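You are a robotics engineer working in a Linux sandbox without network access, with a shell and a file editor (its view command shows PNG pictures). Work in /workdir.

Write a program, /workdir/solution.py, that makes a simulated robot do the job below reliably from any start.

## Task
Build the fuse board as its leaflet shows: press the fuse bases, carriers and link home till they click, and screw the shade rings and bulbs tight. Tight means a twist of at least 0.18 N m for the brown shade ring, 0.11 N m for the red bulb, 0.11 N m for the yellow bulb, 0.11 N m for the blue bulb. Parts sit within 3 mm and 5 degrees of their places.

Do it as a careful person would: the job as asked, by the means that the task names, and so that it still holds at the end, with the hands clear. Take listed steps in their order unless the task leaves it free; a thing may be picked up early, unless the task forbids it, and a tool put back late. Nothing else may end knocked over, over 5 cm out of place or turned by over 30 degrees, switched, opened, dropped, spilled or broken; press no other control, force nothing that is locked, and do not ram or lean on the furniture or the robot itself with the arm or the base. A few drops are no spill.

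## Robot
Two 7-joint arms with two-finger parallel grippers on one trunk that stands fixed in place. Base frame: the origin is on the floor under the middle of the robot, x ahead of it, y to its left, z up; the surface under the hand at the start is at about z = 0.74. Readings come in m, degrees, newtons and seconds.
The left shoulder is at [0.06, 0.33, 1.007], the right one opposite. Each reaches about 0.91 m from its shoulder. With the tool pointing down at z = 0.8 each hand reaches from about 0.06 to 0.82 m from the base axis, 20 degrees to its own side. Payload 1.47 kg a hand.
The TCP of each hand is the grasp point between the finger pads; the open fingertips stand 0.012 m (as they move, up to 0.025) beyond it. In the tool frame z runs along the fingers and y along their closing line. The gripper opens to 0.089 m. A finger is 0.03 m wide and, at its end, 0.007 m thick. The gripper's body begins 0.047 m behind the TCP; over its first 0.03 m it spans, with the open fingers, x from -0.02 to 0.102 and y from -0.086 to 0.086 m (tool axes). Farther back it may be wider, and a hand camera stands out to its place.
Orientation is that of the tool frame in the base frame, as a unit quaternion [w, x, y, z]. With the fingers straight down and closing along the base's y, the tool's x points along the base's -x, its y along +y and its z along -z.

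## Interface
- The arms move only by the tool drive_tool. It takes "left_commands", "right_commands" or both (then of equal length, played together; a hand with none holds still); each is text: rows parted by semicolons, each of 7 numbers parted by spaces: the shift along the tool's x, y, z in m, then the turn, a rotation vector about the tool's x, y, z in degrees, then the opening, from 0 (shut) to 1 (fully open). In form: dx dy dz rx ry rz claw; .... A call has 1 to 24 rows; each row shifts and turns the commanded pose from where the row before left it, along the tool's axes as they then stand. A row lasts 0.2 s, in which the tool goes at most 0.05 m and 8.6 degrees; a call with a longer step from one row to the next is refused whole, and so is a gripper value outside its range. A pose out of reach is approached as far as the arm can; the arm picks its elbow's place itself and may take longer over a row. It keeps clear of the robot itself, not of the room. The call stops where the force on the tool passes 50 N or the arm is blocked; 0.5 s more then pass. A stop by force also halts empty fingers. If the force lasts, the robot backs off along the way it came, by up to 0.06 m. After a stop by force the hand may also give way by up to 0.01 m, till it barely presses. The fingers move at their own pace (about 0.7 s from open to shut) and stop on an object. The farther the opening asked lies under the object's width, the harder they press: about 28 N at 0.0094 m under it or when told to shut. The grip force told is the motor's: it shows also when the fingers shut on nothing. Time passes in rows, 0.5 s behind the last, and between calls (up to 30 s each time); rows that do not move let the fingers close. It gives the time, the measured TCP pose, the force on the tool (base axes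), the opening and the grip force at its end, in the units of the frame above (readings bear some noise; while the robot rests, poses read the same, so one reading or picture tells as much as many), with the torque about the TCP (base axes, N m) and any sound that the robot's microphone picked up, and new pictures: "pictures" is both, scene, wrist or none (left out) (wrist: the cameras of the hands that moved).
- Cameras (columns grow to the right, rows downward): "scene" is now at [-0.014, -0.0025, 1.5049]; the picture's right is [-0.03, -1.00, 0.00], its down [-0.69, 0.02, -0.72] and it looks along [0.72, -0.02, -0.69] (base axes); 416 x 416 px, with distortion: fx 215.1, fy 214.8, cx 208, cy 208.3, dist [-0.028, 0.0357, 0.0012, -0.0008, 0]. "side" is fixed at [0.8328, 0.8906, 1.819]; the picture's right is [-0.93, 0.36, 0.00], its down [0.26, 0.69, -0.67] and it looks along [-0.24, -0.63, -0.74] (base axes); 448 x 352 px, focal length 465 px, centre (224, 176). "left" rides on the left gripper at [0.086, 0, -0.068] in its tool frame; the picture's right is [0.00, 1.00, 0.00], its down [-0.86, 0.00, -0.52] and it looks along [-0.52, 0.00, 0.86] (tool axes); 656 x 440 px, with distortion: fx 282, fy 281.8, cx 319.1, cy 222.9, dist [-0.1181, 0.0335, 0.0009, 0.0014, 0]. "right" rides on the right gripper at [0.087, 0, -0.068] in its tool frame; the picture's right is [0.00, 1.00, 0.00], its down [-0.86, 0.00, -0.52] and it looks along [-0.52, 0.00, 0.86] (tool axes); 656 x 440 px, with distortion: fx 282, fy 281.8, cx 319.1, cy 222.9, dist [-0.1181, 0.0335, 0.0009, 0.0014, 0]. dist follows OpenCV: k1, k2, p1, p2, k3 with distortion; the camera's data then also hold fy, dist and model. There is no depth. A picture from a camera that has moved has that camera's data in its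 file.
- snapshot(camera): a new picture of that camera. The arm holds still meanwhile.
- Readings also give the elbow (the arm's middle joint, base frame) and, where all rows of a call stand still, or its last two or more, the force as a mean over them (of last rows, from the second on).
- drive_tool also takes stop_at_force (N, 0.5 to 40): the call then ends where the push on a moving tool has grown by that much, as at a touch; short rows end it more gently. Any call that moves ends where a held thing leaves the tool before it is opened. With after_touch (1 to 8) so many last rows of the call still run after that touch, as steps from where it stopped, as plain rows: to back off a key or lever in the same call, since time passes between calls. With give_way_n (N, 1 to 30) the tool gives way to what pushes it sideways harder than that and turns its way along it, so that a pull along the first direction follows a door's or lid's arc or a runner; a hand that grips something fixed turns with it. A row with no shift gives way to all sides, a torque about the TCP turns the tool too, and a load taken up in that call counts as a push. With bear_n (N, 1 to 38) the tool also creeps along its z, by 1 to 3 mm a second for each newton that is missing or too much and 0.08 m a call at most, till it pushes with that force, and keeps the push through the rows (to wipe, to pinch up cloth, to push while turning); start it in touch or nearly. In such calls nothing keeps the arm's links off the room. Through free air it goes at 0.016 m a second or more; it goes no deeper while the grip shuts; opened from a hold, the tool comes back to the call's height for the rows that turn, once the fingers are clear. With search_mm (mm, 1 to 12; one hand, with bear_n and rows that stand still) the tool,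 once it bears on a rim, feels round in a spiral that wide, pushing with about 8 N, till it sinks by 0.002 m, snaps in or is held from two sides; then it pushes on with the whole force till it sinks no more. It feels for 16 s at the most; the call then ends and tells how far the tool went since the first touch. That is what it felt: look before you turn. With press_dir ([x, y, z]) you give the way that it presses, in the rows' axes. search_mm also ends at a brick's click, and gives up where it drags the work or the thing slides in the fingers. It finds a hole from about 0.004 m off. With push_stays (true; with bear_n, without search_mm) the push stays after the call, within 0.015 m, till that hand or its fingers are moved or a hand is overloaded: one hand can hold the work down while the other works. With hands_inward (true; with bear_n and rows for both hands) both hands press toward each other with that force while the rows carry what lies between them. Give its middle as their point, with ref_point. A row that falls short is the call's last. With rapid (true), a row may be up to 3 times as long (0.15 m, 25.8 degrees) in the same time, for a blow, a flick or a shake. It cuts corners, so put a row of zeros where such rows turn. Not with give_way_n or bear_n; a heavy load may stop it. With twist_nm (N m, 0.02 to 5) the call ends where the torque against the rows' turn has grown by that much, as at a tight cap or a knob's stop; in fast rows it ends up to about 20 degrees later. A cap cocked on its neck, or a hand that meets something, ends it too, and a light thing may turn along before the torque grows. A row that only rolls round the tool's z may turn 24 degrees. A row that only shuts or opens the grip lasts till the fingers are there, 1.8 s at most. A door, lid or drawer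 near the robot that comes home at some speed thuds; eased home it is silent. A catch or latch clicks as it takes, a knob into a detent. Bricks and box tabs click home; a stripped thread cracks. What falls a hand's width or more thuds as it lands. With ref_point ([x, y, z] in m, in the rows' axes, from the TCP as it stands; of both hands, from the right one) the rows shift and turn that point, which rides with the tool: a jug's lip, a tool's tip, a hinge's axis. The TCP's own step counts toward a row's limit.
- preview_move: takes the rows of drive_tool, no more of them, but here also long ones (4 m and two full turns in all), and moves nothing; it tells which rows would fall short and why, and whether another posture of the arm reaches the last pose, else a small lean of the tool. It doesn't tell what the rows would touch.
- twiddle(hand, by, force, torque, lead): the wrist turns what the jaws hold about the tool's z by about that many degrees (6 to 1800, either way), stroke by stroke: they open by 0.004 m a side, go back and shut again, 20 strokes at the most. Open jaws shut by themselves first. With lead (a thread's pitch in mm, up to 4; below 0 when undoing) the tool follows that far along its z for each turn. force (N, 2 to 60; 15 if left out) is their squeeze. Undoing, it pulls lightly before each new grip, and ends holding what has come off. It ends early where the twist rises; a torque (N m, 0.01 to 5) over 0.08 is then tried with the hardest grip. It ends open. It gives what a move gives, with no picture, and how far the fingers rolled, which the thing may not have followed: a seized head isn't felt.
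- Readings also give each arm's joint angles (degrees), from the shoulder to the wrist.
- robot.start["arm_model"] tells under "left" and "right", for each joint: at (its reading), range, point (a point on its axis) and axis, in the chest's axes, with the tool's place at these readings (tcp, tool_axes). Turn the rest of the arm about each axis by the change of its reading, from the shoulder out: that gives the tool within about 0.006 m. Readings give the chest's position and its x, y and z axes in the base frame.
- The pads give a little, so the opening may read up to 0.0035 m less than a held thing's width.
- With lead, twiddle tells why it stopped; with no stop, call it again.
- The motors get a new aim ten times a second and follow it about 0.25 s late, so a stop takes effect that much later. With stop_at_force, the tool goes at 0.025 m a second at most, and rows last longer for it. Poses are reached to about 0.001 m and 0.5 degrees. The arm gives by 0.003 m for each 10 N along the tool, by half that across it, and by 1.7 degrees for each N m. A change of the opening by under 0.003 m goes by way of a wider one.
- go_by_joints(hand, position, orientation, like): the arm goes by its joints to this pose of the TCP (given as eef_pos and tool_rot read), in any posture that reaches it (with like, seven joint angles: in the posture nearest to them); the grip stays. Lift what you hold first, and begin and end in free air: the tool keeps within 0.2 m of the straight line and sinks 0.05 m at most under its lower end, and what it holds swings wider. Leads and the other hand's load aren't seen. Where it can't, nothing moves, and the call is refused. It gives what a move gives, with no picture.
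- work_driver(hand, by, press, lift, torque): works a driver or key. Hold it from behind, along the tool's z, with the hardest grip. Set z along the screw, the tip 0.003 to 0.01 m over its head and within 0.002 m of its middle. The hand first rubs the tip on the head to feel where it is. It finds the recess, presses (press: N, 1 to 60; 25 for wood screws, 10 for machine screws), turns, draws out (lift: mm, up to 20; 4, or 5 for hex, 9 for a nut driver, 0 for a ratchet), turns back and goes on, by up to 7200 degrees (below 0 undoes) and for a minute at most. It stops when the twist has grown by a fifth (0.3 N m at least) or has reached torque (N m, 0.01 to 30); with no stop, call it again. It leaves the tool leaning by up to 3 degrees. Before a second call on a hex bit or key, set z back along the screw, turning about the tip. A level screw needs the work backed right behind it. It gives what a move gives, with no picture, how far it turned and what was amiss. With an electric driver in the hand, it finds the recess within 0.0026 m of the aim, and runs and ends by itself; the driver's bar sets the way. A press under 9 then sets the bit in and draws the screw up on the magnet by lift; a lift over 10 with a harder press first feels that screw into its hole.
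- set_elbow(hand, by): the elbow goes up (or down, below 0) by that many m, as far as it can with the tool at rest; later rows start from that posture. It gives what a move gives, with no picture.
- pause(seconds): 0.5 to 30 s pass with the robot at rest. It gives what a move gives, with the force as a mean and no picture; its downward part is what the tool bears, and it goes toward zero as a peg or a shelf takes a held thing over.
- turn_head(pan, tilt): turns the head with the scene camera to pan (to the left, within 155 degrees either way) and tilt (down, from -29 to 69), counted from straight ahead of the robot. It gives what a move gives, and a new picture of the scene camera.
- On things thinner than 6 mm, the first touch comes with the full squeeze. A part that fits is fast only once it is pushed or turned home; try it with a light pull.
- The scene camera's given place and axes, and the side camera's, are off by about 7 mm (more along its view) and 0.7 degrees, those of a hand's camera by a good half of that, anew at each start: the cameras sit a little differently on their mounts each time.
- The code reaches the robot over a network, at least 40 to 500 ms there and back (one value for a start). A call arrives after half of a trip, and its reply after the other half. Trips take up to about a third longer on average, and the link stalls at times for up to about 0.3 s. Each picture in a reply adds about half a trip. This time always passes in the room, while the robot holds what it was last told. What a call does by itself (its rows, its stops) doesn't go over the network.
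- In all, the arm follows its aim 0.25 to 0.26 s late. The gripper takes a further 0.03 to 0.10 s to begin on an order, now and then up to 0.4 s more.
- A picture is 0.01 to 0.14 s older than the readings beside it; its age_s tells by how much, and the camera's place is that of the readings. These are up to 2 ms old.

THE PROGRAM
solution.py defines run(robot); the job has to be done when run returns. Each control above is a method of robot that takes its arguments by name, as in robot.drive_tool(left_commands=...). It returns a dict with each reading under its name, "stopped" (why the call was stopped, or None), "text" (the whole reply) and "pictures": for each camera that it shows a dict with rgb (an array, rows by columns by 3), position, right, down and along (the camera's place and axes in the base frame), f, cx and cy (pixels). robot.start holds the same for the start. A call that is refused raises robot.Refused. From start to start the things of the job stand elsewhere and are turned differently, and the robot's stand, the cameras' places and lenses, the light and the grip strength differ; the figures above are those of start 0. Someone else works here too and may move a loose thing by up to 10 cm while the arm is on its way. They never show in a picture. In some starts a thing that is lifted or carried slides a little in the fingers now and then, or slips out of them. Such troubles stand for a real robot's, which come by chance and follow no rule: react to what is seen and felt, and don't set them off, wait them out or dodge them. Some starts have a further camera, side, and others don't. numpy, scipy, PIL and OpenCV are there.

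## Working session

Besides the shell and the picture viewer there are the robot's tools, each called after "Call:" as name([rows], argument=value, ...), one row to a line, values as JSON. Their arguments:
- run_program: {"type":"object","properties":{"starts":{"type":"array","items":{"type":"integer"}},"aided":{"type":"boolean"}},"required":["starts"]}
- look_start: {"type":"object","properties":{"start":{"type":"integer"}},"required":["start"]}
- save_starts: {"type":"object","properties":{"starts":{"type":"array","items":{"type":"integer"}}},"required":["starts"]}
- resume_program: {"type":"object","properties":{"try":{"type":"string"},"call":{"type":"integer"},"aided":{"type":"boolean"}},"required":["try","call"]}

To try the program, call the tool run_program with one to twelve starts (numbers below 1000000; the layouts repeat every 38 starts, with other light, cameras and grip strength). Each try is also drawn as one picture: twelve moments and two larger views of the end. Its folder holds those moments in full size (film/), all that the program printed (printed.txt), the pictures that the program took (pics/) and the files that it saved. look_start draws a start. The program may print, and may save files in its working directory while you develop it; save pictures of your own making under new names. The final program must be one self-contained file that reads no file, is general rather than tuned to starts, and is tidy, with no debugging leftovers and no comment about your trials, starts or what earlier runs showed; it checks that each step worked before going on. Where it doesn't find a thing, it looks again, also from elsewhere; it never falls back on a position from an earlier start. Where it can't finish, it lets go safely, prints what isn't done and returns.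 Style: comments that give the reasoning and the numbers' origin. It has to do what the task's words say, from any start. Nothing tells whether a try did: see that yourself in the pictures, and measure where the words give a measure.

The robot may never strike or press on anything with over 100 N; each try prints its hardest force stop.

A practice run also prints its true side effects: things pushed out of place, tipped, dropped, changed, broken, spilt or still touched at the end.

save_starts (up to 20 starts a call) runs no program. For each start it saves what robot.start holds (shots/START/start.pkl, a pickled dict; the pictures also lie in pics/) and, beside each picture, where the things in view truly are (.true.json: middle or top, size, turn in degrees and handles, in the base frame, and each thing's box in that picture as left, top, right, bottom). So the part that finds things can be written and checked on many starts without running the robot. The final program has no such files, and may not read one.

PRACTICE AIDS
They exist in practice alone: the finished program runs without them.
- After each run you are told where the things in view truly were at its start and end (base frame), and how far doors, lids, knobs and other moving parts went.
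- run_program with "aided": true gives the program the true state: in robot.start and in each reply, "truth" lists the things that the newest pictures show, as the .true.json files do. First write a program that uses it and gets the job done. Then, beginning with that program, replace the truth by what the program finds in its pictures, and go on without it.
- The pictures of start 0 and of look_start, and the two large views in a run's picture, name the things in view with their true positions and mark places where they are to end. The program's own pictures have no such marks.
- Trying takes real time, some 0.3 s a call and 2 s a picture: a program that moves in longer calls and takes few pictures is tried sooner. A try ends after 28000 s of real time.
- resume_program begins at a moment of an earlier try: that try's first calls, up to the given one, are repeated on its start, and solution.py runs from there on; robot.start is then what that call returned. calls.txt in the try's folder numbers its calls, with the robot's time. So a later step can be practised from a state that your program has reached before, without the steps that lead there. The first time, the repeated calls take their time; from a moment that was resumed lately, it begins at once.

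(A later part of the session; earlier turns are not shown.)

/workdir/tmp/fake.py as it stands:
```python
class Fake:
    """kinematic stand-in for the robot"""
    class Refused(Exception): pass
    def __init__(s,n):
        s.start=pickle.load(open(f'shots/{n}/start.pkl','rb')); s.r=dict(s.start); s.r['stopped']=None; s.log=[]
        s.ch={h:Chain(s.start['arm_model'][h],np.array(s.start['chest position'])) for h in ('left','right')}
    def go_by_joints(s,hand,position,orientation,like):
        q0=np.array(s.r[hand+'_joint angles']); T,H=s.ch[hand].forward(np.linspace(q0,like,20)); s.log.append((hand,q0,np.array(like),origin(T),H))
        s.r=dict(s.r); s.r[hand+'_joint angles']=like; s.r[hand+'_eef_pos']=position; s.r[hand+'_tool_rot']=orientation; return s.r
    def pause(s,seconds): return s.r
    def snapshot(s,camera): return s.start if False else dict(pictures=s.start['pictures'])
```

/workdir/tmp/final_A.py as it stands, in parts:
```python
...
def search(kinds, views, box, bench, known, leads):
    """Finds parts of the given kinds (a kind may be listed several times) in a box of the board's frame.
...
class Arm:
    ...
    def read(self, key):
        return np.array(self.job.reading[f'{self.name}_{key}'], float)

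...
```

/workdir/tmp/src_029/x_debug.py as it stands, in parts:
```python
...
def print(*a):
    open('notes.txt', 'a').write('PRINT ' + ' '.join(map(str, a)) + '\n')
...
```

```bash
cd /workdir && show(){ echo "=== $1"; sed -n "$(( $2 - 9 )),$(( $2 + 3 ))p" runs/$1/replies.txt | sed 's/| [a-z]* joints allow[^|]*//; s/; the commanded.*//' | cut -c1-190; }; show 028_start23 346; show 030_start10 126; show 029_start36 353; show 025_start15 289; show 023_start3 348; echo; for r in 028_start23 030_start10 029_start36; do echo "-- $r"; head -12 runs/$r/printed.txt | cut -c1-120; done
```

```text
=== 028_start23
259 drive_tool {} time_s: 472.0 
      way [  0.12   0.67 -10.09] n 1 err [0.58 0.03 0.19] [-0.01 -0.13 -0.17] F [-0.6 -0.8  0. ] T [0.02 0.02 0.01] gap 67.4
260 drive_tool {'stop_at_force': 6} time_s: 474.9 
      way [ -0.23   4.2  -39.96] n 1 err [0.13 0.2  0.76] [ 0.07 -0.05 -0.17] F [ 0.4 -0.6  0.9] T [0.04 0.01 0.  ] gap 67.4
261 drive_tool {} time_s: 476.1 
      way [-0.13 -0.2  -0.76] n 1 err [ 0.23 -0.1   1.26] [-0.01 -0.13 -0.17] F [ 0.   0.7 -0.2] T [-0.02 -0.03  0.03] gap 51.9
262 drive_tool {'stop_at_force': 10} time_s: 478.3 
      way [-0.23  0.1  28.74] n 1 err [0.63 0.8  0.76] [-0.01 -0.13 -0.17] F [ 0.  -0.5  0.4] T [-0.01  0.   -0.01] gap 51.9
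263 go_by_joints {'hand': 'left'} time_s: 479.8
264 go_by_joints {'hand': 'left'} time_s: 485.4 | heard: pop
265 go_by_joints {'hand': 'left'} time_s: 486.9
266 pause {'seconds': 0.5} time_s: 488.2
267 snapshot {'camera': 'left'} taken
=== 030_start10
106 drive_tool {} time_s: 197.9 
      way [-0.42  0.69 -9.97] n 1 err [ 0.62 -0.79 -0.73] [-0.11 -0.02 -0.03] F [ 1.3 -1.7  0.2] T [ 0.04 -0.01  0.02] gap 86.5
107 drive_tool {'stop_at_force': 6} time_s: 200.9 
      way [  0.06   0.37 -39.26] n 1 err [ 0.24 -0.37  0.66] [-0.14 -0.13 -0.03] F [0.2 0.3 0.3] T [0.01 0.   0.  ] gap 86.5
108 drive_tool {} time_s: 202.2 
      way [-0.24  0.37 -0.66] n 1 err [-0.06 -0.47  0.76] [-0.14 -0.13 -0.03] F [ 0.7  0.4 -0.8] T [-0.03  0.01  0.01] gap 70.1
109 drive_tool {'stop_at_force': 10} time_s: 204.4 
      way [ 0.06  0.47 29.24] n 1 err [ 0.84 -0.07  1.36] [-0.14 -0.13 -0.03] F [ 0.1 -0.2 -1.4] T [ 0.    0.02 -0.01] gap 70.1
110 go_by_joints {'hand': 'left'} time_s: 205.5
111 go_by_joints {'hand': 'left'} time_s: 210.8 | heard: pop
112 go_by_joints {'hand': 'left'} time_s: 211.9
113 pause {'seconds': 0.5} time_s: 213.2
114 snapshot {'camera': 'left'} taken
=== 029_start36
262 go_by_joints {'hand': 'left'} time_s: 471.4
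263 pause {'seconds': 0.5} time_s: 472.6
264 snapshot {'camera': 'left'} taken
265 drive_tool {'stop_at_force': 4} time_s: 474.8 
      way [ -0.03  -0.62 -12.97] n 1 err [-0.17  0.92 -0.03] [-0.02 -0.25 -0.04] F [-0.1 -1.  -0.6] T [ 0.   -0.05 -0.01] gap 14.0
266 drive_tool {'stop_at_force': 3} time_s: 477.4 | stopped in row 9 (left hand): the force on the tool changed by as much as was asked
      way [  0.17  -0.92 -26.97] n 1 err [ 0.13  0.72 21.87] [-0.02 -0.25  0.19] F [0.3 0.  0.5] T [-0.04  0.02  0.08] gap 14.0
267 drive_tool {'stop_at_force': 18} time_s: 480.6 | heard: snap | stopped in row 13 (left hand): the force on the tool changed by as much as was asked
      way [  0.   0. -35.] n 1 err [-0.1 -0.8 25.2] [-0.23 -0.23 -0.11] F [-0.5 -1.7 -0.5] T [-0.01 -0.06  0.13] gap 14.0
268 drive_tool {} time_s: 481.8 | heard: pop
      way [0. 0. 0.] n 1 err [ 0.3  1.6 -0.1] [-0.    0.57 -0.  ] F [-0.4 -0.8 -0.1] T [ 0.01 -0.01  0.01] gap 21.1
269 drive_tool {} time_s: 484.3 
      way [ 0.3  0.2 50. ] n 1 err [ 0.6 -3.3 -0.3] [0.   0.   0.11] F [0.7 1.  0. ] T [ 0.    0.01 -0.02] gap 21.1
=== 025_start15
217 go_by_joints {'hand': 'left'} time_s: 378.9
218 pause {'seconds': 0.5} time_s: 380.1
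219 snapshot {'camera': 'left'} taken
220 drive_tool {'stop_at_force': 4} time_s: 382.4 
      way [ -0.09  -0.31 -12.59] n 1 err [0.49 0.21 0.09] [-0.24  0.23 -0.1 ] F [-0.5  0.6 -1. ] T [0.   0.02 0.05] gap 14.0
221 drive_tool {'stop_at_force': 3} time_s: 385.2 | stopped in row 11 (left hand): the force on the tool changed by as much as was asked
      way [ -0.49  -0.21 -27.09] n 1 err [ 0.49  0.81 21.09] [-0.24  0.12 -0.1 ] F [ 0.9 -0.4 -1.8] T [ 0.   -0.02 -0.01] gap 14.0
222 drive_tool {'stop_at_force': 18} time_s: 388.2 | heard: snap | stopped in row 12 (left hand): the force on the tool changed by as much as was asked
      way [  0.   0. -35.] n 1 err [ 0.4 -0.4 26.7] [ 0.    0.34 -0.12] F [ 0.1  0.3 -1. ] T [0.02 0.01 0.  ] gap 14.0
223 drive_tool {} time_s: 389.3 | heard: pop
      way [0. 0. 0.] n 1 err [-0.2 -0.9 -0.2] [-0.   -0.46  0.  ] F [ 0.3 -1.  -0.1] T [-0.01  0.   -0.01] gap 21.4
224 drive_tool {} time_s: 390.9 
      way [-0.7   0.2  49.99] n 1 err [-0.7   0.1   0.21] [ 0.  0. -0.] F [-0.5  1.  -0.7] T [-0.01  0.02 -0.01] gap 21.4
=== 023_start3
274 snapshot {'camera': 'left'} taken
275 drive_tool {'stop_at_force': 4} time_s: 423.0 
      way [ -0.14   0.27 -12.65] n 1 err [-0.26 -0.17  0.55] [-0.32 -0.17  0.01] F [-0.1 -0.3 -0.4] T [0.02 0.   0.  ] gap 43.1
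276 drive_tool {'stop_at_force': 3} time_s: 425.7 | stopped in row 11 (left hand): the force on the tool changed by as much as was asked
      way [  0.26   0.17 -19.05] n 1 err [ 0.14 -0.77 12.25] [-0.32 -0.17  0.01] F [ 0.7 -0.7  1.9] T [-0.03 -0.02  0.08] gap 43.1
277 drive_tool {'bear_n': 12, 'press_dir': [-0.1607462230962854, 0.0036190218832725246, 0.9869891359285002]} time_s: 427.9 
      way [0. 0. 0.] n 8 err [ 0.6 -0.1 -4.1] [0.09 0.09 0.07] F [-4.1  1.3 11.3] T [-0.02  0.12  0.01] gap 43.1
278 drive_tool {'bear_n': 22, 'press_dir': [-0.15925185890791477, 0.0020870545642823757, 0.9872357821906678]} time_s: 430.0 | heard: snap
      way [0. 0. 0.] n 8 err [ 0.1  0.4 -4.2] [-0.17  0.16 -0.09] F [-8.6  3.8 21.1] T [-0.1   0.35 -0.01] gap 43.1
279 drive_tool {} time_s: 431.4 | heard: pop
      way [0. 0. 0.] n 1 err [ 0.7  0.2 -0.5] [0.01 0.01 0.08] F [-0.1 -0.7  0.5] T [-0.01  0.03  0.02] gap 49.6
280 drive_tool {} time_s: 432.9 
      way [ 0.1   8.1  49.34] n 1 err [ -1.7   -0.   -15.44] [ 0.4  -0.24  0.02] F [-0.1  0.7  0.2] T [-0.03 -0.03  0.02] gap 49.6

-- 028_start23
fast 16 calls 797 cpu 99 MB 324 troubles 1
-- 030_start10
fast 16 calls 743 cpu 101 MB 326 troubles 0
-- 029_start36
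fast 16 calls 772 cpu 70 MB 322 troubles 0
```

```bash
cd /workdir && grep -n "def press\b" -A 22 solution.py; grep -n "def let_go" -A 16 solution.py; grep -n "def back_off" -A 16 solution.py;  grep -n "def lower" -A 18 solution.py; grep -n "def call" -A 12 solution.py
```

```text
1115:    def press(self):
1116-        """Pushes till a catch clicks. The bases take about 7 N, the carriers' clips up to 15."""
1117-        for force in (18, 30):
1118-            if not self.clicked:
1119-                self.lower(35, 2, force)
1120-
1121-    def set_gap(self, opening):
1122-        """Moves the fingers alone. The arm's aim stays what it was, whatever load they take up."""
1123-        known, self.opening = self.aim, max(opening, 0)
1124-        self.slide(self.commanded)
1125-        self.aim = known
1126-
1127-    def back_off(self):
1128-        self.slide(self.commanded @ shift(-BACK * Z), 12)
1129-
1130-    def let_go(self):
1131-        self.part = None
1132-        self.set_gap(self.grip['width'][0] + SPARE)
1133-        self.back_off()
1134-
1135-    def put_away(self):
1136-        """The last resort with a part in the hand: straight down till it touches, and open."""
1137-        self.part.doubtful = True
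1130:    def let_go(self):
1131-        self.part = None
1132-        self.set_gap(self.grip['width'][0] + SPARE)
1133-        self.back_off()
1134-
1135-    def put_away(self):
1136-        """The last resort with a part in the hand: straight down till it touches, and open."""
1137-        self.part.doubtful = True
1138-        self.lower(250, 3, 4)
1139-        self.let_go()
1140-
1141-    def load_points(self):
1142-        """Points on the hand and on what it holds, in the tool frame."""
1143-        points = [finger_points(self.gap), PALM]
1144-        return np.vstack(points + ([moved(inv(self.hold), self.part.kind.shape.sparse)] if self.part else []))
1145-
1146-    def bodies(self, joints):
1127:    def back_off(self):
1128-        self.slide(self.commanded @ shift(-BACK * Z), 12)
1129-
1130-    def let_go(self):
1131-        self.part = None
1132-        self.set_gap(self.grip['width'][0] + SPARE)
1133-        self.back_off()
1134-
1135-    def put_away(self):
1136-        """The last resort with a part in the hand: straight down till it touches, and open."""
1137-        self.part.doubtful = True
1138-        self.lower(250, 3, 4)
1139-        self.let_go()
1140-
1141-    def load_points(self):
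1142-        """Points on the hand and on what it holds, in the tool frame."""
1143-        points = [finger_points(self.gap), PALM]
1106:    def lower(self, depth, step, force):
1107-        """Goes straight down till it meets that force; the stop takes the push off again. True if it did.
1108-        A stop comes a row or so late, and the arm pushes 3 N for each mm, so `step` sets the overshoot."""
1109-        return self.slide(shift(-depth * Z) @ self.commanded, step, stop_at_force=force)
1110-
1111-    def feel_for_hole(self, force):
1112-        """Bears straight down and feels round in a spiral, a little wider than the pictures can be off."""
1113-        self.drive([self.commanded] * 2, bear_n=force, press_dir=(-self.pose[2, :3]).tolist(), search_mm=3)
1114-
1115-    def press(self):
1116-        """Pushes till a catch clicks. The bases take about 7 N, the carriers' clips up to 15."""
1117-        for force in (18, 30):
1118-            if not self.clicked:
1119-                self.lower(35, 2, force)
1120-
1121-    def set_gap(self, opening):
1122-        """Moves the fingers alone. The arm's aim stays what it was, whatever load they take up."""
1123-        known, self.opening = self.aim, max(opening, 0)
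1124-        self.slide(self.commanded)
1487:    def call(self, name, **arguments):
1488-        reply = getattr(self.robot, name)(**arguments)
1489-        if 'left_eef_pos' in reply:
1490-            self.reading = reply
1491-        return reply
1492-
1493-    def other(self, arm):
1494-        return self.arms[1 - self.arms.index(arm)]
1495-
1496-    def on_board(self, *point):
1497-        return moved(self.board, np.array([point], float))[0]
1498-
1499-    def terrain(self, *without):
```

```bash
cd /workdir && for r in 030_start10 028_start23; do echo "-- $r"; head -42 runs/$r/notes.txt | cut -c1-200; done; echo; sed -n 70,150p runs/030_start10/replies.txt | grep -v "^      way" | sed 's/| [a-z]* joints allow[^|]*//; s/; the commanded.*//' | cut -c1-170
```

```text
-- 030_start10
80 board 0.94 [-0.04  0.    0.35] 0.15
80 found large fuse base 0.78 [713.1  278.08 767.76] 0.00
80 found red bulb 0.71 [ 576.12 -395.05  777.28] 0.27
80 found yellow bulb 0.68 [727.57 -41.84 789.73] 0.00
80 found blue bulb 0.79 [ 486.12 -207.79  789.56] 0.00
80 found large fuse carrier 0.74 [727.85 144.04 771.45] 0.00
80 found small fuse base 0.74 [412.2  148.21 757.56] 12.23
80 found small fuse carrier 0.71 [573.15 402.13 765.13] 105.61
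80 found neutral link 0.71 [735.28 394.59 762.67] 104.92
80 found shade ring 0.78 [ 538.19 -291.05  758.86] 0.00
80 found shade ring 0.70 [ 310.69 -212.01  746.81] 0.00
80 found shade ring 0.64 [ 712.51 -406.47  747.4 ] 0.00
80 found medium fuse base 0.81 [409.54 342.81 759.45] 21.02
80 found medium fuse carrier 0.70 [638.03 405.07 773.22] 0.00
80 found lamp dome 0.69 [ 426.57 -352.31  758.87] 13.71
80 found lamp dome 0.64 [419.19 -18.09 759.16] 13.87
80 found lamp dome 0.62 [ 408.61 -127.06  752.66] 0.00
80 move large fuse base left 40.00 0.00 0.00 False 0.04 0.00
84 confirm 0.78 (0.28 0.27)
87 gap -0.10
92 grip 0.73 [ 1.31 -0.06  0.45] [ 0.    0.04 -0.04]
94 lowered [-0.15 -0.34  1.82] [ 0.4 -0.8  0. ]
95 pressed 18 [536.7 159.8 824.4] True [0.7 0.6 1. ]
101 board 0.91 [-0.74 -0.07  0.  ] 0.08
PRINT large fuse base: clicked
101 move medium fuse base left 70.00 1.02 20.00 False 0.49 0.00
105 confirm 0.61 (0.84 0.14)
108 gap 0.10
111 HEARD heard: pop
114 grip 0.81 [0.5  0.01 0.73] [ 0.01 -0.92  0.  ]
116 lowered [ 0.39 -0.3   6.52] [ 0.3 -0.3  0.1]
117 searched [ 0.49 -0.4   0.82] True
122 board 0.75 [-0.24 -0.31 -0.  ] 0.22
PRINT medium fuse base: clicked
125 press_home large fuse base True [-0.01  0.11 -7.5 ]
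PRINT large fuse base: pressed home
126 move small fuse base right 56.00 12.23 0.00 False 0.13 0.00
131 confirm 0.74 (0.32 0.25)
134 gap 0.00
139 grip 0.60 [-0.41  0.07 -0.4 ] [-0.03  0.13  0.03]
141 lowered [-0.25  0.16  6.85] [3.  0.9 0. ]
142 searched [0.05 0.16 0.75] True
-- 028_start23
80 board 0.95 [-0.02  0.03  0.01] -0.05
80 found large fuse base 0.81 [560.81 321.06 767.62] 0.00
80 found red bulb 0.79 [ 660.82 -209.55  789.74] 0.00
80 found yellow bulb 0.82 [ 622.04 -372.69  789.09] 0.00
80 found blue bulb 0.90 [ 575.   -455.24  776.59] 0.00
80 found medium fuse base 0.77 [400.96  27.09 753.2 ] 0.00
80 found medium fuse carrier 0.74 [728.71 166.54 766.65] 114.92
80 found small fuse carrier 0.66 [699.73 244.39 764.32] 106.11
80 found lamp dome 0.89 [ 519.11 -256.06  764.18] 0.00
80 found lamp dome 0.85 [ 469.1  -361.94  764.35] 0.00
80 found lamp dome 0.79 [ 403.07 -272.9   752.21] 0.00
80 found neutral link 0.80 [406.97 186.07 750.91] 104.95
80 found shade ring 0.79 [ 341.12 -150.3   746.43] 0.00
80 found shade ring 0.79 [ 640.16 -283.85  758.75] 0.00
80 found shade ring 0.69 [428.95 -47.05 754.2 ] 17.63
80 found large fuse carrier 0.78 [637.78 220.34 773.02] 0.00
80 found small fuse base 0.84 [414.7  326.94 757.51] 13.30
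80 move large fuse base left 40.00 0.00 0.00 False 0.04 0.00
84 confirm 0.80 (0.38 0.19)
87 gap -0.10
92 grip 0.75 [-0.4   0.12  0.09] [0.03 0.03 0.03]
94 lowered [ 0.21 -0.18  1.79] [-0.1 -0.9  0.1]
95 pressed 18 [538.2 110.3 823.9] True [ 0.5 -0.1  0.1]
101 board 0.99 [-0.6   0.26 -0.  ] 0.09
101 seat 0.78 [ 0.01 -0.09  0.29] 0.57
101 move medium fuse base left 33.00 0.00 0.00 False 0.03 0.00
105 confirm 0.81 (0.12 0.24)
108 gap 0.10
113 grip 0.72 [ 0.24  0.08 -0.11] [ 0.02 -0.25 -0.  ]
115 lowered [ 0.94 -0.12  0.49] [ 3.3 -0.7 -0.4]
121 board 0.91 [ 0.18 -0.1   0.  ] -0.08
121 seat 0.76 [-0.02  0.01  0.45] 0.31
121 move small fuse base left 27.00 3.31 10.00 False 0.22 0.00
126 confirm 0.86 (0.29 0.19)
129 gap 0.10
134 grip 0.63 [0.54 0.11 0.23] [0.03 0.15 0.01]
136 lowered [ 0.03 -0.02  1.7 ] [ 0.6 -0.1 -0.3]
137 pressed 18 [541.5 -63.6 817.3] True [-0.5  0.4  0.8]
143 board 0.86 [-0.06  0.12 -0.  ] 0.07
143 seat 0.73 [0.   0.07 0.18] 0.29
143 move neutral link right 52.00 5.32 110.00 True 12.93 0.00
149 confirm 0.55 (0.30 0.65)

70 pause {'seconds': 0.5} time_s: 115.5
71 snapshot {'camera': 'left'} taken
72 go_by_joints {'hand': 'left'} time_s: 117.9
73 pause {'seconds': 0.5} time_s: 119.2
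74 snapshot {'camera': 'left'} taken
75 go_by_joints {'hand': 'left'} time_s: 121.6
76 pause {'seconds': 0.5} time_s: 122.8
77 snapshot {'camera': 'left'} taken
78 go_by_joints {'hand': 'left'} time_s: 124.5
79 pause {'seconds': 0.5} time_s: 125.7
80 snapshot {'camera': 'left'} taken
81 drive_tool {} time_s: 158.2 
82 go_by_joints {'hand': 'left'} time_s: 160.6
83 pause {'seconds': 0.5} time_s: 161.8
84 snapshot {'camera': 'left'} taken
85 drive_tool {} time_s: 163.4 
86 drive_tool {'stop_at_force': 6} time_s: 166.1 
87 drive_tool {} time_s: 167.3 
88 drive_tool {'stop_at_force': 10} time_s: 169.4 
89 go_by_joints {'hand': 'left'} time_s: 171.7
90 go_by_joints {'hand': 'left'} time_s: 172.8
91 pause {'seconds': 0.5} time_s: 174.0
92 snapshot {'camera': 'left'} taken
93 drive_tool {'stop_at_force': 4} time_s: 176.4 
94 drive_tool {'stop_at_force': 3} time_s: 180.1 | stopped in row 15 (left hand): the force on the tool changed by as much as was asked
95 drive_tool {'stop_at_force': 18} time_s: 182.1 | heard: snap | stopped in row 6 (left hand): the force on the tool changed by as much as was asked
96 drive_tool {} time_s: 183.2 
97 drive_tool {} time_s: 184.9 
98 go_by_joints {'hand': 'left'} time_s: 186.8
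99 go_by_joints {'hand': 'left'} time_s: 188.5
100 pause {'seconds': 0.5} time_s: 189.8
101 snapshot {'camera': 'left'} taken
102 drive_tool {} time_s: 191.9 
103 go_by_joints {'hand': 'left'} time_s: 195.1
104 pause {'seconds': 0.5} time_s: 196.4
105 snapshot {'camera': 'left'} taken
106 drive_tool {} time_s: 197.9 
107 drive_tool {'stop_at_force': 6} time_s: 200.9 
108 drive_tool {} time_s: 202.2 
109 drive_tool {'stop_at_force': 10} time_s: 204.4 
110 go_by_joints {'hand': 'left'} time_s: 205.5
111 go_by_joints {'hand': 'left'} time_s: 210.8 | heard: pop
112 go_by_joints {'hand': 'left'} time_s: 211.9
113 pause {'seconds': 0.5} time_s: 213.2
114 snapshot {'camera': 'left'} taken
115 drive_tool {'stop_at_force': 4} time_s: 215.5 
116 drive_tool {'stop_at_force': 3} time_s: 218.1 | stopped in row 9 (left hand): the force on the tool changed by as much as was asked
117 drive_tool {'bear_n': 12, 'press_dir': [-0.35861984889046117, 0.005302124147248344, 0.9334686344282331], 'search_mm': 3} time_s: 220.6 | the left tool went since the 
118 drive_tool {} time_s: 221.8 
119 drive_tool {} time_s: 223.5 
120 go_by_joints {'hand': 'left'} time_s: 225.8
121 pause {'seconds': 0.5} time_s: 227.1
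122 snapshot {'camera': 'left'} taken
123 drive_tool {} time_s: 229.1 
124 go_by_joints {'hand': 'left'} time_s: 231.4
125 drive_tool {'stop_at_force': 3} time_s: 234.5 | heard: snap | stopped in row 12 (left hand): the force on the tool changed by as much as was asked
126 drive_tool {} time_s: 236.2 
127 go_by_joints {'hand': 'left'} time_s: 239.1
```

```bash
cd /workdir && python3 - <<'E'
import glob,re,os
for f in sorted(glob.glob('runs/*/replies.txt')):
    t=open(f).read()
    s=p=0; calls=set()
    for line in t.splitlines():
        m=re.search(r'heard:([^|]*)',line)
        if m:
            s+=m.group(1).count('snap'); p+=m.group(1).count('pop'); calls.add(line.split()[1])
    pr=open(os.path.dirname(f)+'/printed.txt').read().strip().splitlines()
    if p or s!=7: print(f.split('/')[1],s,p,s-p,'' if s-p==7 else '<<<<',sorted(calls),pr[-1][:50] if pr else '')
E
grep -h -o "heard:[^|]*" runs/*/replies.txt | sort | uniq -c; cat src/x_debug.py | head -80
```

```text
016_start0 3 0 3 <<<< ['drive_tool'] fast 3 calls 212 cpu 34 sim 338.1
017_start0 2 0 2 <<<< ['drive_tool'] fast 2 calls 268 cpu 86 sim 465.5
017_start3 3 0 3 <<<< ['drive_tool'] fast 3 calls 230 cpu 31 sim 307.6
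017_start5 3 0 3 <<<< ['drive_tool'] fast 6 calls 693 cpu 83 sim 944.9
017_start6 6 0 6 <<<< ['drive_tool'] fast 9 calls 552 cpu 55 sim 979.3
018_start0 0 0 0 <<<< [] <run_path>.Trouble: out of the left arm's reach
019_start0 0 0 0 <<<< []  [ 0.3 -0.3  0.4 -0.1 -0.5  0.7 -0.4 -0.6  0.3  0.
020_start0 0 0 0 <<<< [] 55 [-1.4 -0.4 -0.3] [-1.3  0.1 -0.4] [-0.   -0.23 
021_start0 0 0 0 <<<< [] the neutral link is not where it was
022_start3 0 0 0 <<<< [] the right arm refused a move
023_start27 6 0 6 <<<< ['drive_tool'] fast 13 calls 784 cpu 80 MB 320 troubles 15
023_start3 7 1 6 <<<< ['drive_tool'] fast 13 calls 887 cpu 150 MB 349 troubles 16
023_start5 6 0 6 <<<< ['drive_tool'] fast 6 calls 2385 cpu 519 MB 343 troubles 2
024_start13 5 0 5 <<<< ['drive_tool'] fast 5 calls 223 cpu 65 MB 322 troubles 36
024_start4 8 1 7  ['drive_tool'] fast 16 calls 784 cpu 68 MB 320 troubles 1
024_start8 8 1 7  ['drive_tool'] fast 16 calls 767 cpu 66 MB 327 troubles 2
025_start15 8 1 7  ['drive_tool'] fast 16 calls 817 cpu 81 MB 320 troubles 0
025_start16 8 1 7  ['drive_tool'] fast 16 calls 790 cpu 87 MB 320 troubles 3
025_start17 8 1 7  ['drive_tool'] fast 13 calls 1157 cpu 297 MB 347 troubles 41
027_start20 0 0 0 <<<< [] fast 16 calls 943 cpu 47 MB 354 troubles 0
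028_start23 8 1 7  ['drive_tool', 'go_by_joints'] fast 16 calls 797 cpu 99 MB 324 troubles 1
028_start24 8 1 7  ['drive_tool'] fast 16 calls 749 cpu 66 MB 322 troubles 0
028_start25 8 1 7  ['drive_tool', 'go_by_joints'] fast 16 calls 862 cpu 117 MB 327 troubles 4
028_start26 4 1 3 <<<< ['drive_tool'] fast 3 calls 1294 cpu 1372 MB 348 troubles 5
028_start27 8 1 7  ['drive_tool'] fast 16 calls 782 cpu 68 MB 326 troubles 0
029_start25 8 1 7  ['drive_tool'] fast 16 calls 734 cpu 84 MB 322 troubles 0
029_start34 10 3 7  ['drive_tool'] fast 16 calls 823 cpu 86 MB 322 troubles 2
029_start36 8 1 7  ['drive_tool'] fast 16 calls 772 cpu 70 MB 322 troubles 0
030_start10 8 1 7  ['drive_tool', 'go_by_joints'] fast 16 calls 743 cpu 101 MB 326 troubles 0
030_start3 8 1 7  ['drive_tool'] fast 16 calls 805 cpu 109 MB 341 troubles 2
030_start5 9 2 7  ['drive_tool'] fast 16 calls 777 cpu 87 MB 326 troubles 0
      5 heard: pop
      4 heard: pop 
     29 heard: snap
    343 heard: snap 
     11 heard: snap, pop 
      1 heard: snap, snap 

import time, pickle, traceback
np.set_printoptions(suppress=True, precision=2, linewidth=200)
LOG = []
def fmt(v):
    if isinstance(v, (float, np.floating)): return f'{v:.2f}'
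    if isinstance(v, tuple): return '(' + ' '.join(map(fmt, v)) + ')'
    return str(v)
def note(self, *values):
    LOG.append(f"{self.ncalls} " + ' '.join(map(fmt, values)))
    open('notes.txt', 'a').write(LOG[-1] + '\n')
Job.note, Job.ncalls = note, 0
_call = Job.call
def call(self, name, **kw):
    try:
        reply = _call(self, name, **kw)
    except self.robot.Refused as e:
        self.note('REFUSED', name, str(e)[:200]); raise
    self.ncalls += 1
    open('replies.txt', 'a').write(f"{self.ncalls} {name} { {k: v for k, v in kw.items() if 'commands' not in k and k not in ('position', 'orientation', 'like')} } " + ' | '.join(l for l in reply['text'].split('\n') if not l.startswith(('left_', 'right_', 'chest', 'head ')))[:400] + '\n')
    if self.ncalls > 1700: raise SystemError('too long')
    if reply['stopped'] and 'stop_at_force' not in kw and 'search_mm' not in kw and 'twist_nm' not in kw: self.note('STOP', name, reply['stopped'])
    for w in ('thud', 'crack', 'heard: pop'):
        if w in reply['text']: self.note('HEARD', w)
    return reply
Job.call = call
def dump(self, name):
    pickle.dump(dict(board=self.board, mounts=[a.mount for a in self.arms], colours=[getattr(a, 'table_colour', None) for a in self.arms], n=self.ncalls,
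        parts=[(p.kind.name, p.pose, p.quality, None if p.home is None else [h is p.home for h in p.kind.homes].index(True), p.fast, p.doubtful) for p in self.parts]), open(name, 'wb'))
_advance = Job.advance
def advance(self, *a):
    if not any(arm.part for arm in self.arms): dump(self, f'state{self.ncalls}.pk')
    return _advance(self, *a)
Job.advance = advance
_print = print
def print(*a):
    open('notes.txt', 'a').write('PRINT ' + ' '.join(map(str, a)) + '\n')
def restore(job, run, n, start):
    D = pickle.load(open(f'/workdir/runs/{run}_start{start}/state{n}.pk', 'rb')); K = {k.name: k for k in job.kinds}
    job.board, job.ncalls = D['board'], D['n']
    for a, m, c in zip(job.arms, D['mounts'], D['colours']): a.mount, a.table_colour = m, c
    for name, pose, q, h, fast, *more in D['parts']:
        job.parts.append(Part(K[name], pose, q)); job.parts[-1].fast = fast; job.parts[-1].doubtful = any(more)
        if h is not None: job.parts[-1].home = K[name].homes[h]
    job.find_things = lambda: None
def run(robot):
    if robot.start.get('time_s', 1) > 0 or 'scene' not in robot.start.get('pictures', {}):
        r, s, n = open('/workdir/tmp/resume.txt').read().split()
        now = robot.start; robot.start = pickle.load(open(f'/workdir/shots/{s}/start.pkl', 'rb'))
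        job = Job(robot); job.reading = now
        if 'left_eef_pos' not in now: job.call('pause', seconds=0.5)
        for a in job.arms: a.opening = a.gap
        restore(job, r, n, s)
    else:
        job = Job(robot)
    try:
        job.build(); job.withdraw()
    except Exception:
        print(traceback.format_exc()[-900:])
    import resource
    for p in (print, _print): p('fast', sum(p.fast for p in job.parts), 'calls', job.ncalls, 'cpu', round(time.process_time()), 'MB', resource.getrusage(0).ru_maxrss // 1000, 'troubles', sum('Trying again' in l for l in open('notes.txt')))
_picture = Arm.picture
def picture(self):
    v = _picture(self); self.job.last_view = v
    v.n = self.job.ncalls; v.truth = self.job.truth
    pickle.dump(dict(hand=self.name, tool=v.tool, gap=v.gap, mount=self.mount, truth=self.job.truth, board=self.job.board,
        held=self.part and (self.part.kind.name, self.hold), parts=[(p.kind.name, p.pose, p.home is not None) for p in self.job.parts], colour=getattr(self, 'table_colour', None),
        pic=dict(png=cv2.imencode('.png', v.rgb)[1], f=v.focal[0], fy=v.focal[1], cx=v.centre[0], cy=v.centre[1], dist=v.distortion)), open(f'v{v.n}.pk', 'wb'))
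    return v
Arm.picture = picture
_call2 = Job.call
def call2(self, name, **kw):
    reply = _call2(self, name, **kw); self.truth = reply.get('truth'); return reply
Job.call = call2
_drive = Arm.drive
def drive(self, poses, *a, **k):
    p0 = self.pose; r = _drive(self, poses, *a, **k)
    open('replies.txt', 'a').write(f"      way {origin(poses[-1]) - origin(p0)} n {len(poses)} err {origin(self.pose) - origin(poses[-1])} {turn_of(self.pose @ inv(poses[-1]))} F {self.read('wrist_force')} T {self.read('torque')} gap {self.gap:.1f}\n")
    return r
Arm.drive = drive
```

```bash
cd /workdir && sed -n 985,1054p solution.py; sed -n 1085,1105p solution.py; sed -n 1141,1290p solution.py
```

```text
        best = max(fits, key=lambda fit: fit.quality, default=None)
        if best and best.quality > 0.1:
            parts.append(best_posture(best, views, bench))
    return max(parts, key=lambda part: part.quality, default=None)


def search(kinds, views, box, bench, known, leads):
    """Finds parts of the given kinds (a kind may be listed several times) in a box of the board's frame.
    Bulky kinds go first and only sure fits are taken at first, as a small shape also fits inside a big part.
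    `leads` are parts that were lost or seen too faintly; their places are tried too, and new ones are added."""
    if not kinds:
        return []
    votes, random, found = Votes(views, np.array(box), bench), np.random.default_rng(0), []
    kinds = sorted(kinds, key=lambda kind: (kind.shape.colour == DARK, -np.count_nonzero(kind.shape.cells)))
    for part in known:
        votes.clear(part)
    for limit, count, way in ((0.62, 3, 'quick'), (0.55, 8, 'thorough'), (0.45, 4, 'by patches')):
        for kind in list(kinds):
            regions = votes.blobs(kind.shape.colour) if way == 'by patches' else [1]
            groups = [votes.guesses(kind, count, random, region) for region in regions]
            if way == 'thorough':  # colours tell little on the holders, so half fitted parts are tried outright
                rises = shift(np.outer(np.arange(2, kind.entry, 5), Z))
                groups.append([inv(bench.to_board) @ rise @ home for home in kind.homes for rise in rises])
            groups.append([lead.pose for lead in leads if lead.kind is kind][-2:])
            best = best_fit(kind, groups, views, bench, known + found)
            if best and best.quality > limit:
                kinds.remove(kind)
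                found.append(best)
                votes.clear(best)
            elif best:
                leads.append(best)
    return found


# ---------------------------------------------------------------- moving an arm

PARKED = 146, 33, -157, 100, 11, 112  # joint angles: the hand high before its shoulder, clear of the other's work


class Arm:
    """One arm with its hand and camera: readings, straight moves, and checked travel by the joints."""

    def __init__(self, job, name):
        self.job, self.name, self.mount = job, name, CAMERA
        self.chain = Chain(job.reading['arm_model'][name], np.array(job.reading['chest position']))
        self.table_colour = TABLE_COLOUR
        self.opening = self.gap  # the gap last asked for
        self.aim = None  # the pose last asked for, while the arm is known to follow it
        self.shunned = []  # tool poses at which something went wrong
        self.trail = []  # the last postures that it went through, which offer a way back
        self.part, self.grip = None, None  # what it holds, and how: a GRIP array of one
        self.missed = False  # whether that part has missed its place since it was picked
        self.clicked = False  # whether a catch has been heard to take

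    def read(self, key):
        return np.array(self.job.reading[f'{self.name}_{key}'], float)

    @property
    def pose(self):
        pose = shift(1000 * self.read('eef_pos'))
        pose[:3, :3] = Rotation.from_quat(np.roll(self.read('tool_rot'), -1)).as_matrix()
        return pose

    @property
    def gap(self):
        return 1000 * float(self.read('finger_gap'))

    @property
    def joints(self):
        return self.read('joint angles')
    def drive(self, poses, step=25.0, **options):
        """Runs straight from pose to pose, in rows of at most `step` mm and 8 degrees. True if it was stopped."""
        rows, claw = [], min(self.opening / FULL_GAP, 1)
        for start, end in zip([self.commanded, *poses], poses):
            way, angles = origin(end) - origin(start), turn_of(inv(start) @ end)
            shares = np.linspace(0, 1, int(max(length(way) / step, length(angles) / 8)) + 2)[:, None]
            path = shift(shares * way) @ start @ turn(shares * angles)
            for row in inv(path[:-1]) @ path[1:]:
                rows.append(' '.join(f'{value:.6f}' for value in (*origin(row) / 1000, *turn_of(row), claw)))
        for first in range(0, len(rows), 24):  # a call takes 24 rows at most
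            commands = {f'{self.name}_commands': ';'.join(rows[first:first + 24])}
            if self.order('drive_tool', **commands, **options)['stopped']:
                return True
        give = 2.2 + 0.3 * length(self.read('wrist_force'))  # the arm yields by up to 0.3 mm a newton
        if 'bear_n' not in options and length(origin(self.pose - poses[-1])) < give:
            self.aim = poses[-1]
        return False

    def slide(self, target, step=25.0, **options):
        return self.drive([target], step, **options)

    def load_points(self):
        """Points on the hand and on what it holds, in the tool frame."""
        points = [finger_points(self.gap), PALM]
        return np.vstack(points + ([moved(inv(self.hold), self.part.kind.shape.sparse)] if self.part else []))

    def bodies(self, joints):
        """Middles of balls, about 60 mm in radius, that cover the arm and its hand."""
        tools, housings = self.chain.forward(joints)
        return np.concatenate([housings, moved(tools, np.outer((-40, -110, -180), Z))], -2)

    def obstacle(self, joints):
        """The same with the column that the arm stands on."""
        return np.vstack([self.bodies(joints), self.chain.shoulder - np.outer((0, 100, 200), Z)])

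    def postures(self, tools, terrain):
        """Joint angles and strain for tool poses; the strain is inf where the arm's links would touch."""
        joints, strain = self.chain.solve(tools)
        fine = np.isfinite(strain)
        bodies, parked = self.bodies(joints[fine]), self.job.other(self).obstacle(np.r_[PARKED, 0])
        apart = length(bodies[:, :, None] - parked).min((1, 2))
        clear = (terrain.arm_room(bodies[:, :-3]) > 0) & (apart > 160)  # two balls, and 40 mm between them
        strain[fine] += np.where(clear, 0, np.inf)
        for tool in self.shunned:  # within 12 mm and 18 degrees, where the trace of the turn is 2.9
            alike = np.einsum('nij,ij->n', tools[:, :3, :3], tool[:3, :3]) > 2.9
            strain += 2 * (alike & (length(origin(tools - tool)) < 12))
        return joints, strain

    def leg_is_clear(self, start, end, terrain, points, termini):
        """`termini` tells for both of its ends whether the route begins or ends there. Those may be
        tight spots, so within 80 mm of them it is enough that the room gets no less."""
        count = int(abs(end - start).max() / 6 + abs(end - start)[:4].max()) + 3
        tools, housings = self.chain.forward(np.linspace(start, end, count))
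        points, other = moved(tools, points), self.job.other(self).obstacle(self.job.other(self).joints)
        hand, links = (length(own[:, :, None] - other).min((1, 2)) for own in (points[:, ::4], housings))
        rooms = np.array([terrain.travel_room(points), terrain.above(points, 2).min(1) - 3, terrain.arm_room(housings),
                          hand - 95, links - 125])  # the other arm's balls, and a margin or this arm's own
        least = np.zeros_like(rooms)
        for at in itertools.compress((0, -1), termini):
            least = np.minimum(least, (rooms[:, [at]] - 1) * (length(origin(tools - tools[at])) < 80))
        return np.all(rooms >= least)

    def stopovers(self, tool, terrain):
        """Postures, each with a cost, in which the arm is pitched up about its shoulder from a tool pose (which lifts
        the hand even at the end of its reach), and maybe also swung to its own side, away from the other arm."""
        shoulder, (ups, swings) = self.chain.shoulder, grid((1, 3, 6, 10, 16, 25, 40), (0, 30)).T
        pitched = turn_about(shoulder, unit(np.cross(origin(tool) - shoulder, Z)), ups) @ tool
        joints, strain = self.postures(turn_about(shoulder, Z, self.chain.outward * swings) @ pitched, terrain)
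        return [(ups[i] + swings[i] + 1, joints[i]) for i in np.flatnonzero(np.isfinite(strain))]

    def travel(self, target, joints, terrain, lifts=2):
        """Goes by the joints, on the cheapest clear route through stopovers (Dijkstra's method).
        That is a low route, so that a part that slips does not fall far."""
        costs, stops = zip((0, self.joints), (0, joints), (90, np.r_[PARKED, joints[6]]),
                           *[(60, stop) for stop in self.trail],
                           *self.stopovers(self.pose, terrain), *self.stopovers(target, terrain))
        points, routes, reached = self.load_points(), [(toll, [0, i]) for i, toll in enumerate(costs)], {0}
        heapq.heapify(routes)
        while routes:
            cost, route = heapq.heappop(routes)
            start, end = route[-2:]
            termini = start == 0, end == 1
            if end in reached or not self.leg_is_clear(stops[start], stops[end], terrain, points, termini):
                continue
            if end == 1:
                for index in route[1:-1]:
                    self.leg(stops[index])
                return self.leg(joints, target)
            reached.add(end)
            for index, toll in enumerate(costs):
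                heapq.heappush(routes, (cost + toll, route + [index]))
        hemmed_in = terrain.travel_room(moved(self.pose, points)) < 0
        if lifts and hemmed_in and not self.slide(shift(25 * Z) @ self.commanded, 5, stop_at_force=8):
            return self.travel(target, joints, terrain, lifts - 1)
        self.shunned.append(target)
        raise Trouble(f'no clear way for the {self.name} arm')

    def go(self, target, terrain):
        """A short way is a straight move; a longer one goes by the joints."""
        change = inv(self.pose) @ target
        if length(origin(change)) < 25 and length(turn_of(change)) < 20:
            return self.slide(target)
        joints, strain = self.postures(target[None], terrain)
        if np.isinf(strain[0]):
            raise Trouble(f'out of the {self.name} arm\'s reach')
        self.travel(target, joints[0], terrain)

    def leg(self, joints, target=None, splits=3):
        """One move by the joints. The robot refuses a swing that dips or strays far, so that goes in halves.
        An eighth of it is short enough to be driven in a straight line, if the robot still refuses."""
        tools = self.chain.forward(np.linspace(self.joints, joints, 9))[0]
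        way, target = origin(tools), tools[-1] if target is None else target
        stray, stopped = length(way - np.linspace(way[0], way[-1], 9)).max(), None
        dip = way[[0, -1], 2].min() - way[:, 2].min()
        if not splits or (stray < 120 and dip < 30):  # well within the robot's limits of 200 and 50
            try:
                stopped = bool(self.order('go_by_joints', hand=self.name, position=(origin(target) / 1000).tolist(),
                                          orientation=quaternion(target), like=joints.tolist())['stopped'])
            except self.job.robot.Refused:
                stopped = None if splits else self.slide(target, stop_at_force=10)
        if stopped is None:
            self.leg((self.joints + joints) / 2, splits=splits - 1)
            return self.leg(joints, target, splits - 1)
        if stopped or length(origin(self.pose - target)) > 8:
            self.shunned.append(target)
            raise Trouble(f'the {self.name} arm did not get through')
        self.aim, self.trail = target, self.trail[-9:] + [joints]

    def tuck(self):
        """Parks the arm from any first posture. The hand stays high while the upper arm is nearly upright."""
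        first = self.joints[0]
        for posture in ((first, 0, 15 - first, 100, 0, 80), (PARKED[0], 12, -140, 100, 0, 85), PARKED):
            self.leg(np.r_[posture, self.joints[6]])

    def picture(self):
        self.job.call('pause', seconds=0.5)  # a picture is up to 0.14 s old, so the arm has to be at rest
        return View(self.job.call('snapshot', camera=self.name)['pictures'][self.name], self)

    def look(self, spot, offset, terrain, wrist=None):
        """A picture of a spot from about `offset` away, with the last joint near `wrist` if that is given.
        The spot comes 12 degrees off the camera's axis, on the side that the fingers leave free."""
        homeward = unit((self.chain.shoulder - spot - offset) * (1, 1, 0))
        pulls, rolls = grid(np.arange(0, 241, 30), np.arange(0, 360, 15)).T
        eyes = spot + offset + pulls[:, None] * homeward
        sight = unit(spot - eyes)
        aimed = turn(unit(np.cross(Z, sight + 1e-4 * X)), np.degrees(np.arccos(sight[:, 2])))
        tools = shift(eyes) @ aimed @ turn(Z, rolls) @ turn(X, -12) @ inv(self.mount)
        joints, cost = self.postures(tools, terrain)  # an eye that is out of reach is pulled toward the shoulder
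        cost += pulls / 30 + abs(joints - self.joints)[:, :6].max(1) / 60
        cost += abs(joints[:, 6] - (self.joints[6] if wrist is None else wrist)) / 60
        cost[terrain.travel_room(moved(tools, self.load_points())) < 10] = np.inf
        best = np.argmin(cost)
        if np.isinf(cost[best]):
            raise Trouble('no place to look from')
        self.travel(tools[best], joints[best], terrain)
        return self.picture()

    def park(self, terrain):
        joints = np.r_[PARKED, self.joints[6]]
        if abs(joints - self.joints).max() > 15:
            self.travel(self.chain.forward(joints)[0], joints, terrain)


# ---------------------------------------------------------------- planning grips and routes

BACK = 50.0  # the empty hand comes in and leaves along its fingers, from this far
LIFT = 30.0  # a part is picked up and set down straight over this height, which clears racks and rests
HOVER = 15.0  # it waits this far over the rim of its place while its seat in the hand is measured
SPARE = 7.0  # the least that the hand opens beyond a part's width
SET_DOWN = 4.0  # its cost, on a scale where a slant of 35 degrees or a pad a quarter bare costs 1
GRIP = np.dtype([('tool', float, (4, 4)), ('width', float), ('cost', float)])
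```

```bash
cd /workdir && cat tmp/t1.py; echo ------; cat tmp/p3.py | head -40; echo -----; awk '{print $1,$2,$4}' runs/035_start71779/calls.txt | sed -n 225,345p | tr '\n' ';'
```

```text
exec(open('tmp/p3.py').read().split("if __name__")[0])
np.set_printoptions(suppress=True,precision=1,linewidth=200)
board,parts,arms=setup('028',26,142); job=arms[0].job; job.reading=dict(job.reading)
def put(a,j,t=None):
    t=a.chain.forward(j)[0] if t is None else t
    job.reading[a.name+'_joint angles']=list(j); job.reading[a.name+'_eef_pos']=(origin(t)/1000).tolist(); job.reading[a.name+'_tool_rot']=quaternion(t)
for a in arms: put(a,np.r_[PARKED,0])
p=[q for q in parts if q.kind.name=='neutral link'][0]
ter=Terrain(board,[q for q in parts if q is not p]); 
m=plan_move(arms,p,board,p.kind.homes[0],ter); a=m.arm; print(a.name,m.cost,m.grip['width'])
ter=Terrain(board,parts)
def leg(j,t=None,splits=3):
    s=a.joints; tools,h=a.chain.forward(np.linspace(s,j,11))
    print('LEG',s,'->',j)
    for t_,hh in zip(tools,h): print('   ',origin(t_),round(180-lean(t_)),ter.travel_room(moved(t_[None],a.load_points())),ter.arm_room(hh[None]))
    put(a,j)
a.leg=leg
job.reading['right_finger_gap']=0.05
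a.go(p.pose@m.approach@shift(-BACK*Z),ter)
for q in parts: print(q.kind.name,origin(q.pose))
print(origin(board))
------
exec(open('tmp/lib.py').read()); exec(open('tmp/ld.py').read()); exec(open('tmp/fake.py').read())
K=kit(); KN={k.name:k for k in K}
def setup(run,s,n):
    D=pickle.load(open(f'runs/{run}_start{s}/state{n}.pk','rb')); parts=[]
    for name,pose,q,h,fast,*m in D['parts']:
        p=Part(KN[name],pose,q); p.home=None if h is None else p.kind.homes[h]; p.fast=fast; parts.append(p)
    job=types.SimpleNamespace(reading=Fake(s).start); arms=[Arm(job,"left"),Arm(job,"right")]; job.other=lambda a:arms[1-arms.index(a)]
    return D['board'],parts,arms
def chain(arms,p,board,h,ter):
    txt=''; p=Part(p.kind,p.pose)
    for it in range(5):
        m=plan_move(arms,p,board,h,ter)
        if not m: return txt+f' NONE(l{lean(p.pose):.0f} {origin(inv(board)@p.pose).round()})'
        txt+=f" {m.arm.name[0]}{m.grip[0][1]:.0f}/{180-lean(p.pose@m.approach):.0f}>{180-lean(m.grip[0][0]):.0f}/{m.cost:.1f}"; p.pose=m.target
        if m.home is not None: break
    return txt
if __name__=='__main__' and sys.argv[1:2]==['x']:
    for n in (145,2184):
        board,parts,arms=setup('023',5,n); p=[q for q in parts if q.kind.name=='neutral link'][0]; ter=Terrain(board,[q for q in parts if q is not p])
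        print(origin(inv(board)@p.pose),p.pose[:3,:3].round(2)); c=pick_costs(arms,p,ter)[0].min(-1); g=p.kind.grips
        for w in np.unique(g['width']): print(w,(g['width']==w).sum(),np.isfinite(c[:,g['width']==w]).sum(1),c[:,g['width']==w].min(1))
        print(chain(arms,p,board,p.kind.homes[0],ter))
-----
225 412.7 go_by_joints;226 413.9 pause;227 414.2 snapshot;228 415.6 drive_tool;229 418.3 drive_tool;230 419.5 drive_tool;231 421.6 drive_tool;232 425.2 go_by_joints;233 426.3 go_by_joints;234 427.5 pause;235 427.8 snapshot;236 429.9 drive_tool;237 431.6 drive_tool;238 436.0 drive_tool;239 437.1 drive_tool;240 438.9 drive_tool;241 440.7 go_by_joints;242 442.4 go_by_joints;243 443.7 pause;244 443.9 snapshot;245 453.2 drive_tool;246 455.0 go_by_joints;247 456.8 go_by_joints;248 458.0 pause;249 458.3 snapshot;250 459.8 drive_tool;251 462.7 drive_tool;252 463.9 drive_tool;253 466.0 drive_tool;254 469.5 go_by_joints;255 470.7 pause;256 470.9 snapshot;257 472.4 drive_tool;258 473.6 pause;259 473.9 snapshot;260 476.3 drive_tool;261 479.1 drive_tool;262 480.2 drive_tool;263 482.0 drive_tool;264 484.7 go_by_joints;265 485.9 drive_tool;266 488.4 go_by_joints;267 490.9 go_by_joints;268 492.1 pause;269 492.4 snapshot;270 493.6 drive_tool;271 496.3 drive_tool;272 497.5 drive_tool;273 499.6 drive_tool;274 501.0 go_by_joints;275 503.8 go_by_joints;276 506.2 go_by_joints;277 507.4 pause;278 507.7 snapshot;279 509.7 drive_tool;280 512.8 drive_tool;281 515.9 drive_tool;282 517.1 drive_tool;283 518.8 drive_tool;284 519.9 go_by_joints;285 521.7 go_by_joints;286 523.5 go_by_joints;287 524.5 go_by_joints;288 525.7 pause;289 526.0 snapshot;290 527.4 drive_tool;291 528.4 go_by_joints;292 531.1 go_by_joints;293 532.1 go_by_joints;294 535.6 drive_tool;295 537.9 drive_tool;296 540.8 drive_tool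;297 542.7 drive_tool;298 545.0 drive_tool;299 549.4 go_by_joints;300 550.6 pause;301 550.8 snapshot;302 552.1 drive_tool;303 554.8 drive_tool;304 556.1 drive_tool;305 558.3 drive_tool;306 559.4 go_by_joints;307 561.5 go_by_joints;308 562.7 pause;309 562.9 snapshot;310 564.9 drive_tool;311 570.5 drive_tool;312 573.8 drive_tool;313 584.1 drive_tool;314 585.3 drive_tool;315 587.0 drive_tool;316 590.3 go_by_joints;317 591.6 pause;318 591.8 snapshot;319 593.9 drive_tool;320 599.3 go_by_joints;321 600.4 go_by_joints;322 601.6 pause;323 601.9 snapshot;324 603.1 drive_tool;325 606.0 drive_tool;326 607.4 drive_tool;327 609.5 drive_tool;328 612.3 go_by_joints;329 613.3 go_by_joints;330 614.5 pause;331 614.7 snapshot;332 616.6 drive_tool;333 622.1 drive_tool;334 625.1 drive_tool;335 645.8 drive_tool;336 647.4 drive_tool;337 649.1 drive_tool;338 650.2 go_by_joints;339 652.8 go_by_joints;340 653.7 go_by_joints;341 654.9 pause;342 655.2 snapshot;343 657.5 go_by_joints;344 658.8 pause;345 659.0 snapshot;
```

```bash
cd /workdir && cat > solution.py <<'E'
def run(robot):
    s = robot.start
    print([l for l in s['text'].split('\n') if 'heard' in l or 'stop' in l], s.get('time_s'), s.get('left_eef_pos'), s.get('right_eef_pos'))
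E
ls runs/035_start71779/pics | grep png | sed -n 40,75p | tr '\n' ' '
```

```text
196_right.png 206_right.png 217_right.png 228_right.png 237_right.png 242_left.png 251_left.png 259_left.png 264_left.png 272_left.png 282_left.png 288_left.png 295_left.png 298_left.png 309_right.png 319_right.png 330_right.png 343_right.png 351_right.png 361_right.png 367_right.png 375_right.png 387_right.png 390_right.png 393_right.png 396_right.png 399_right.png 403_right.png 411_right.png 422_right.png 429_right.png 437_right.png 447_right.png 452_right.png 461_right.png 536_left.png 
```

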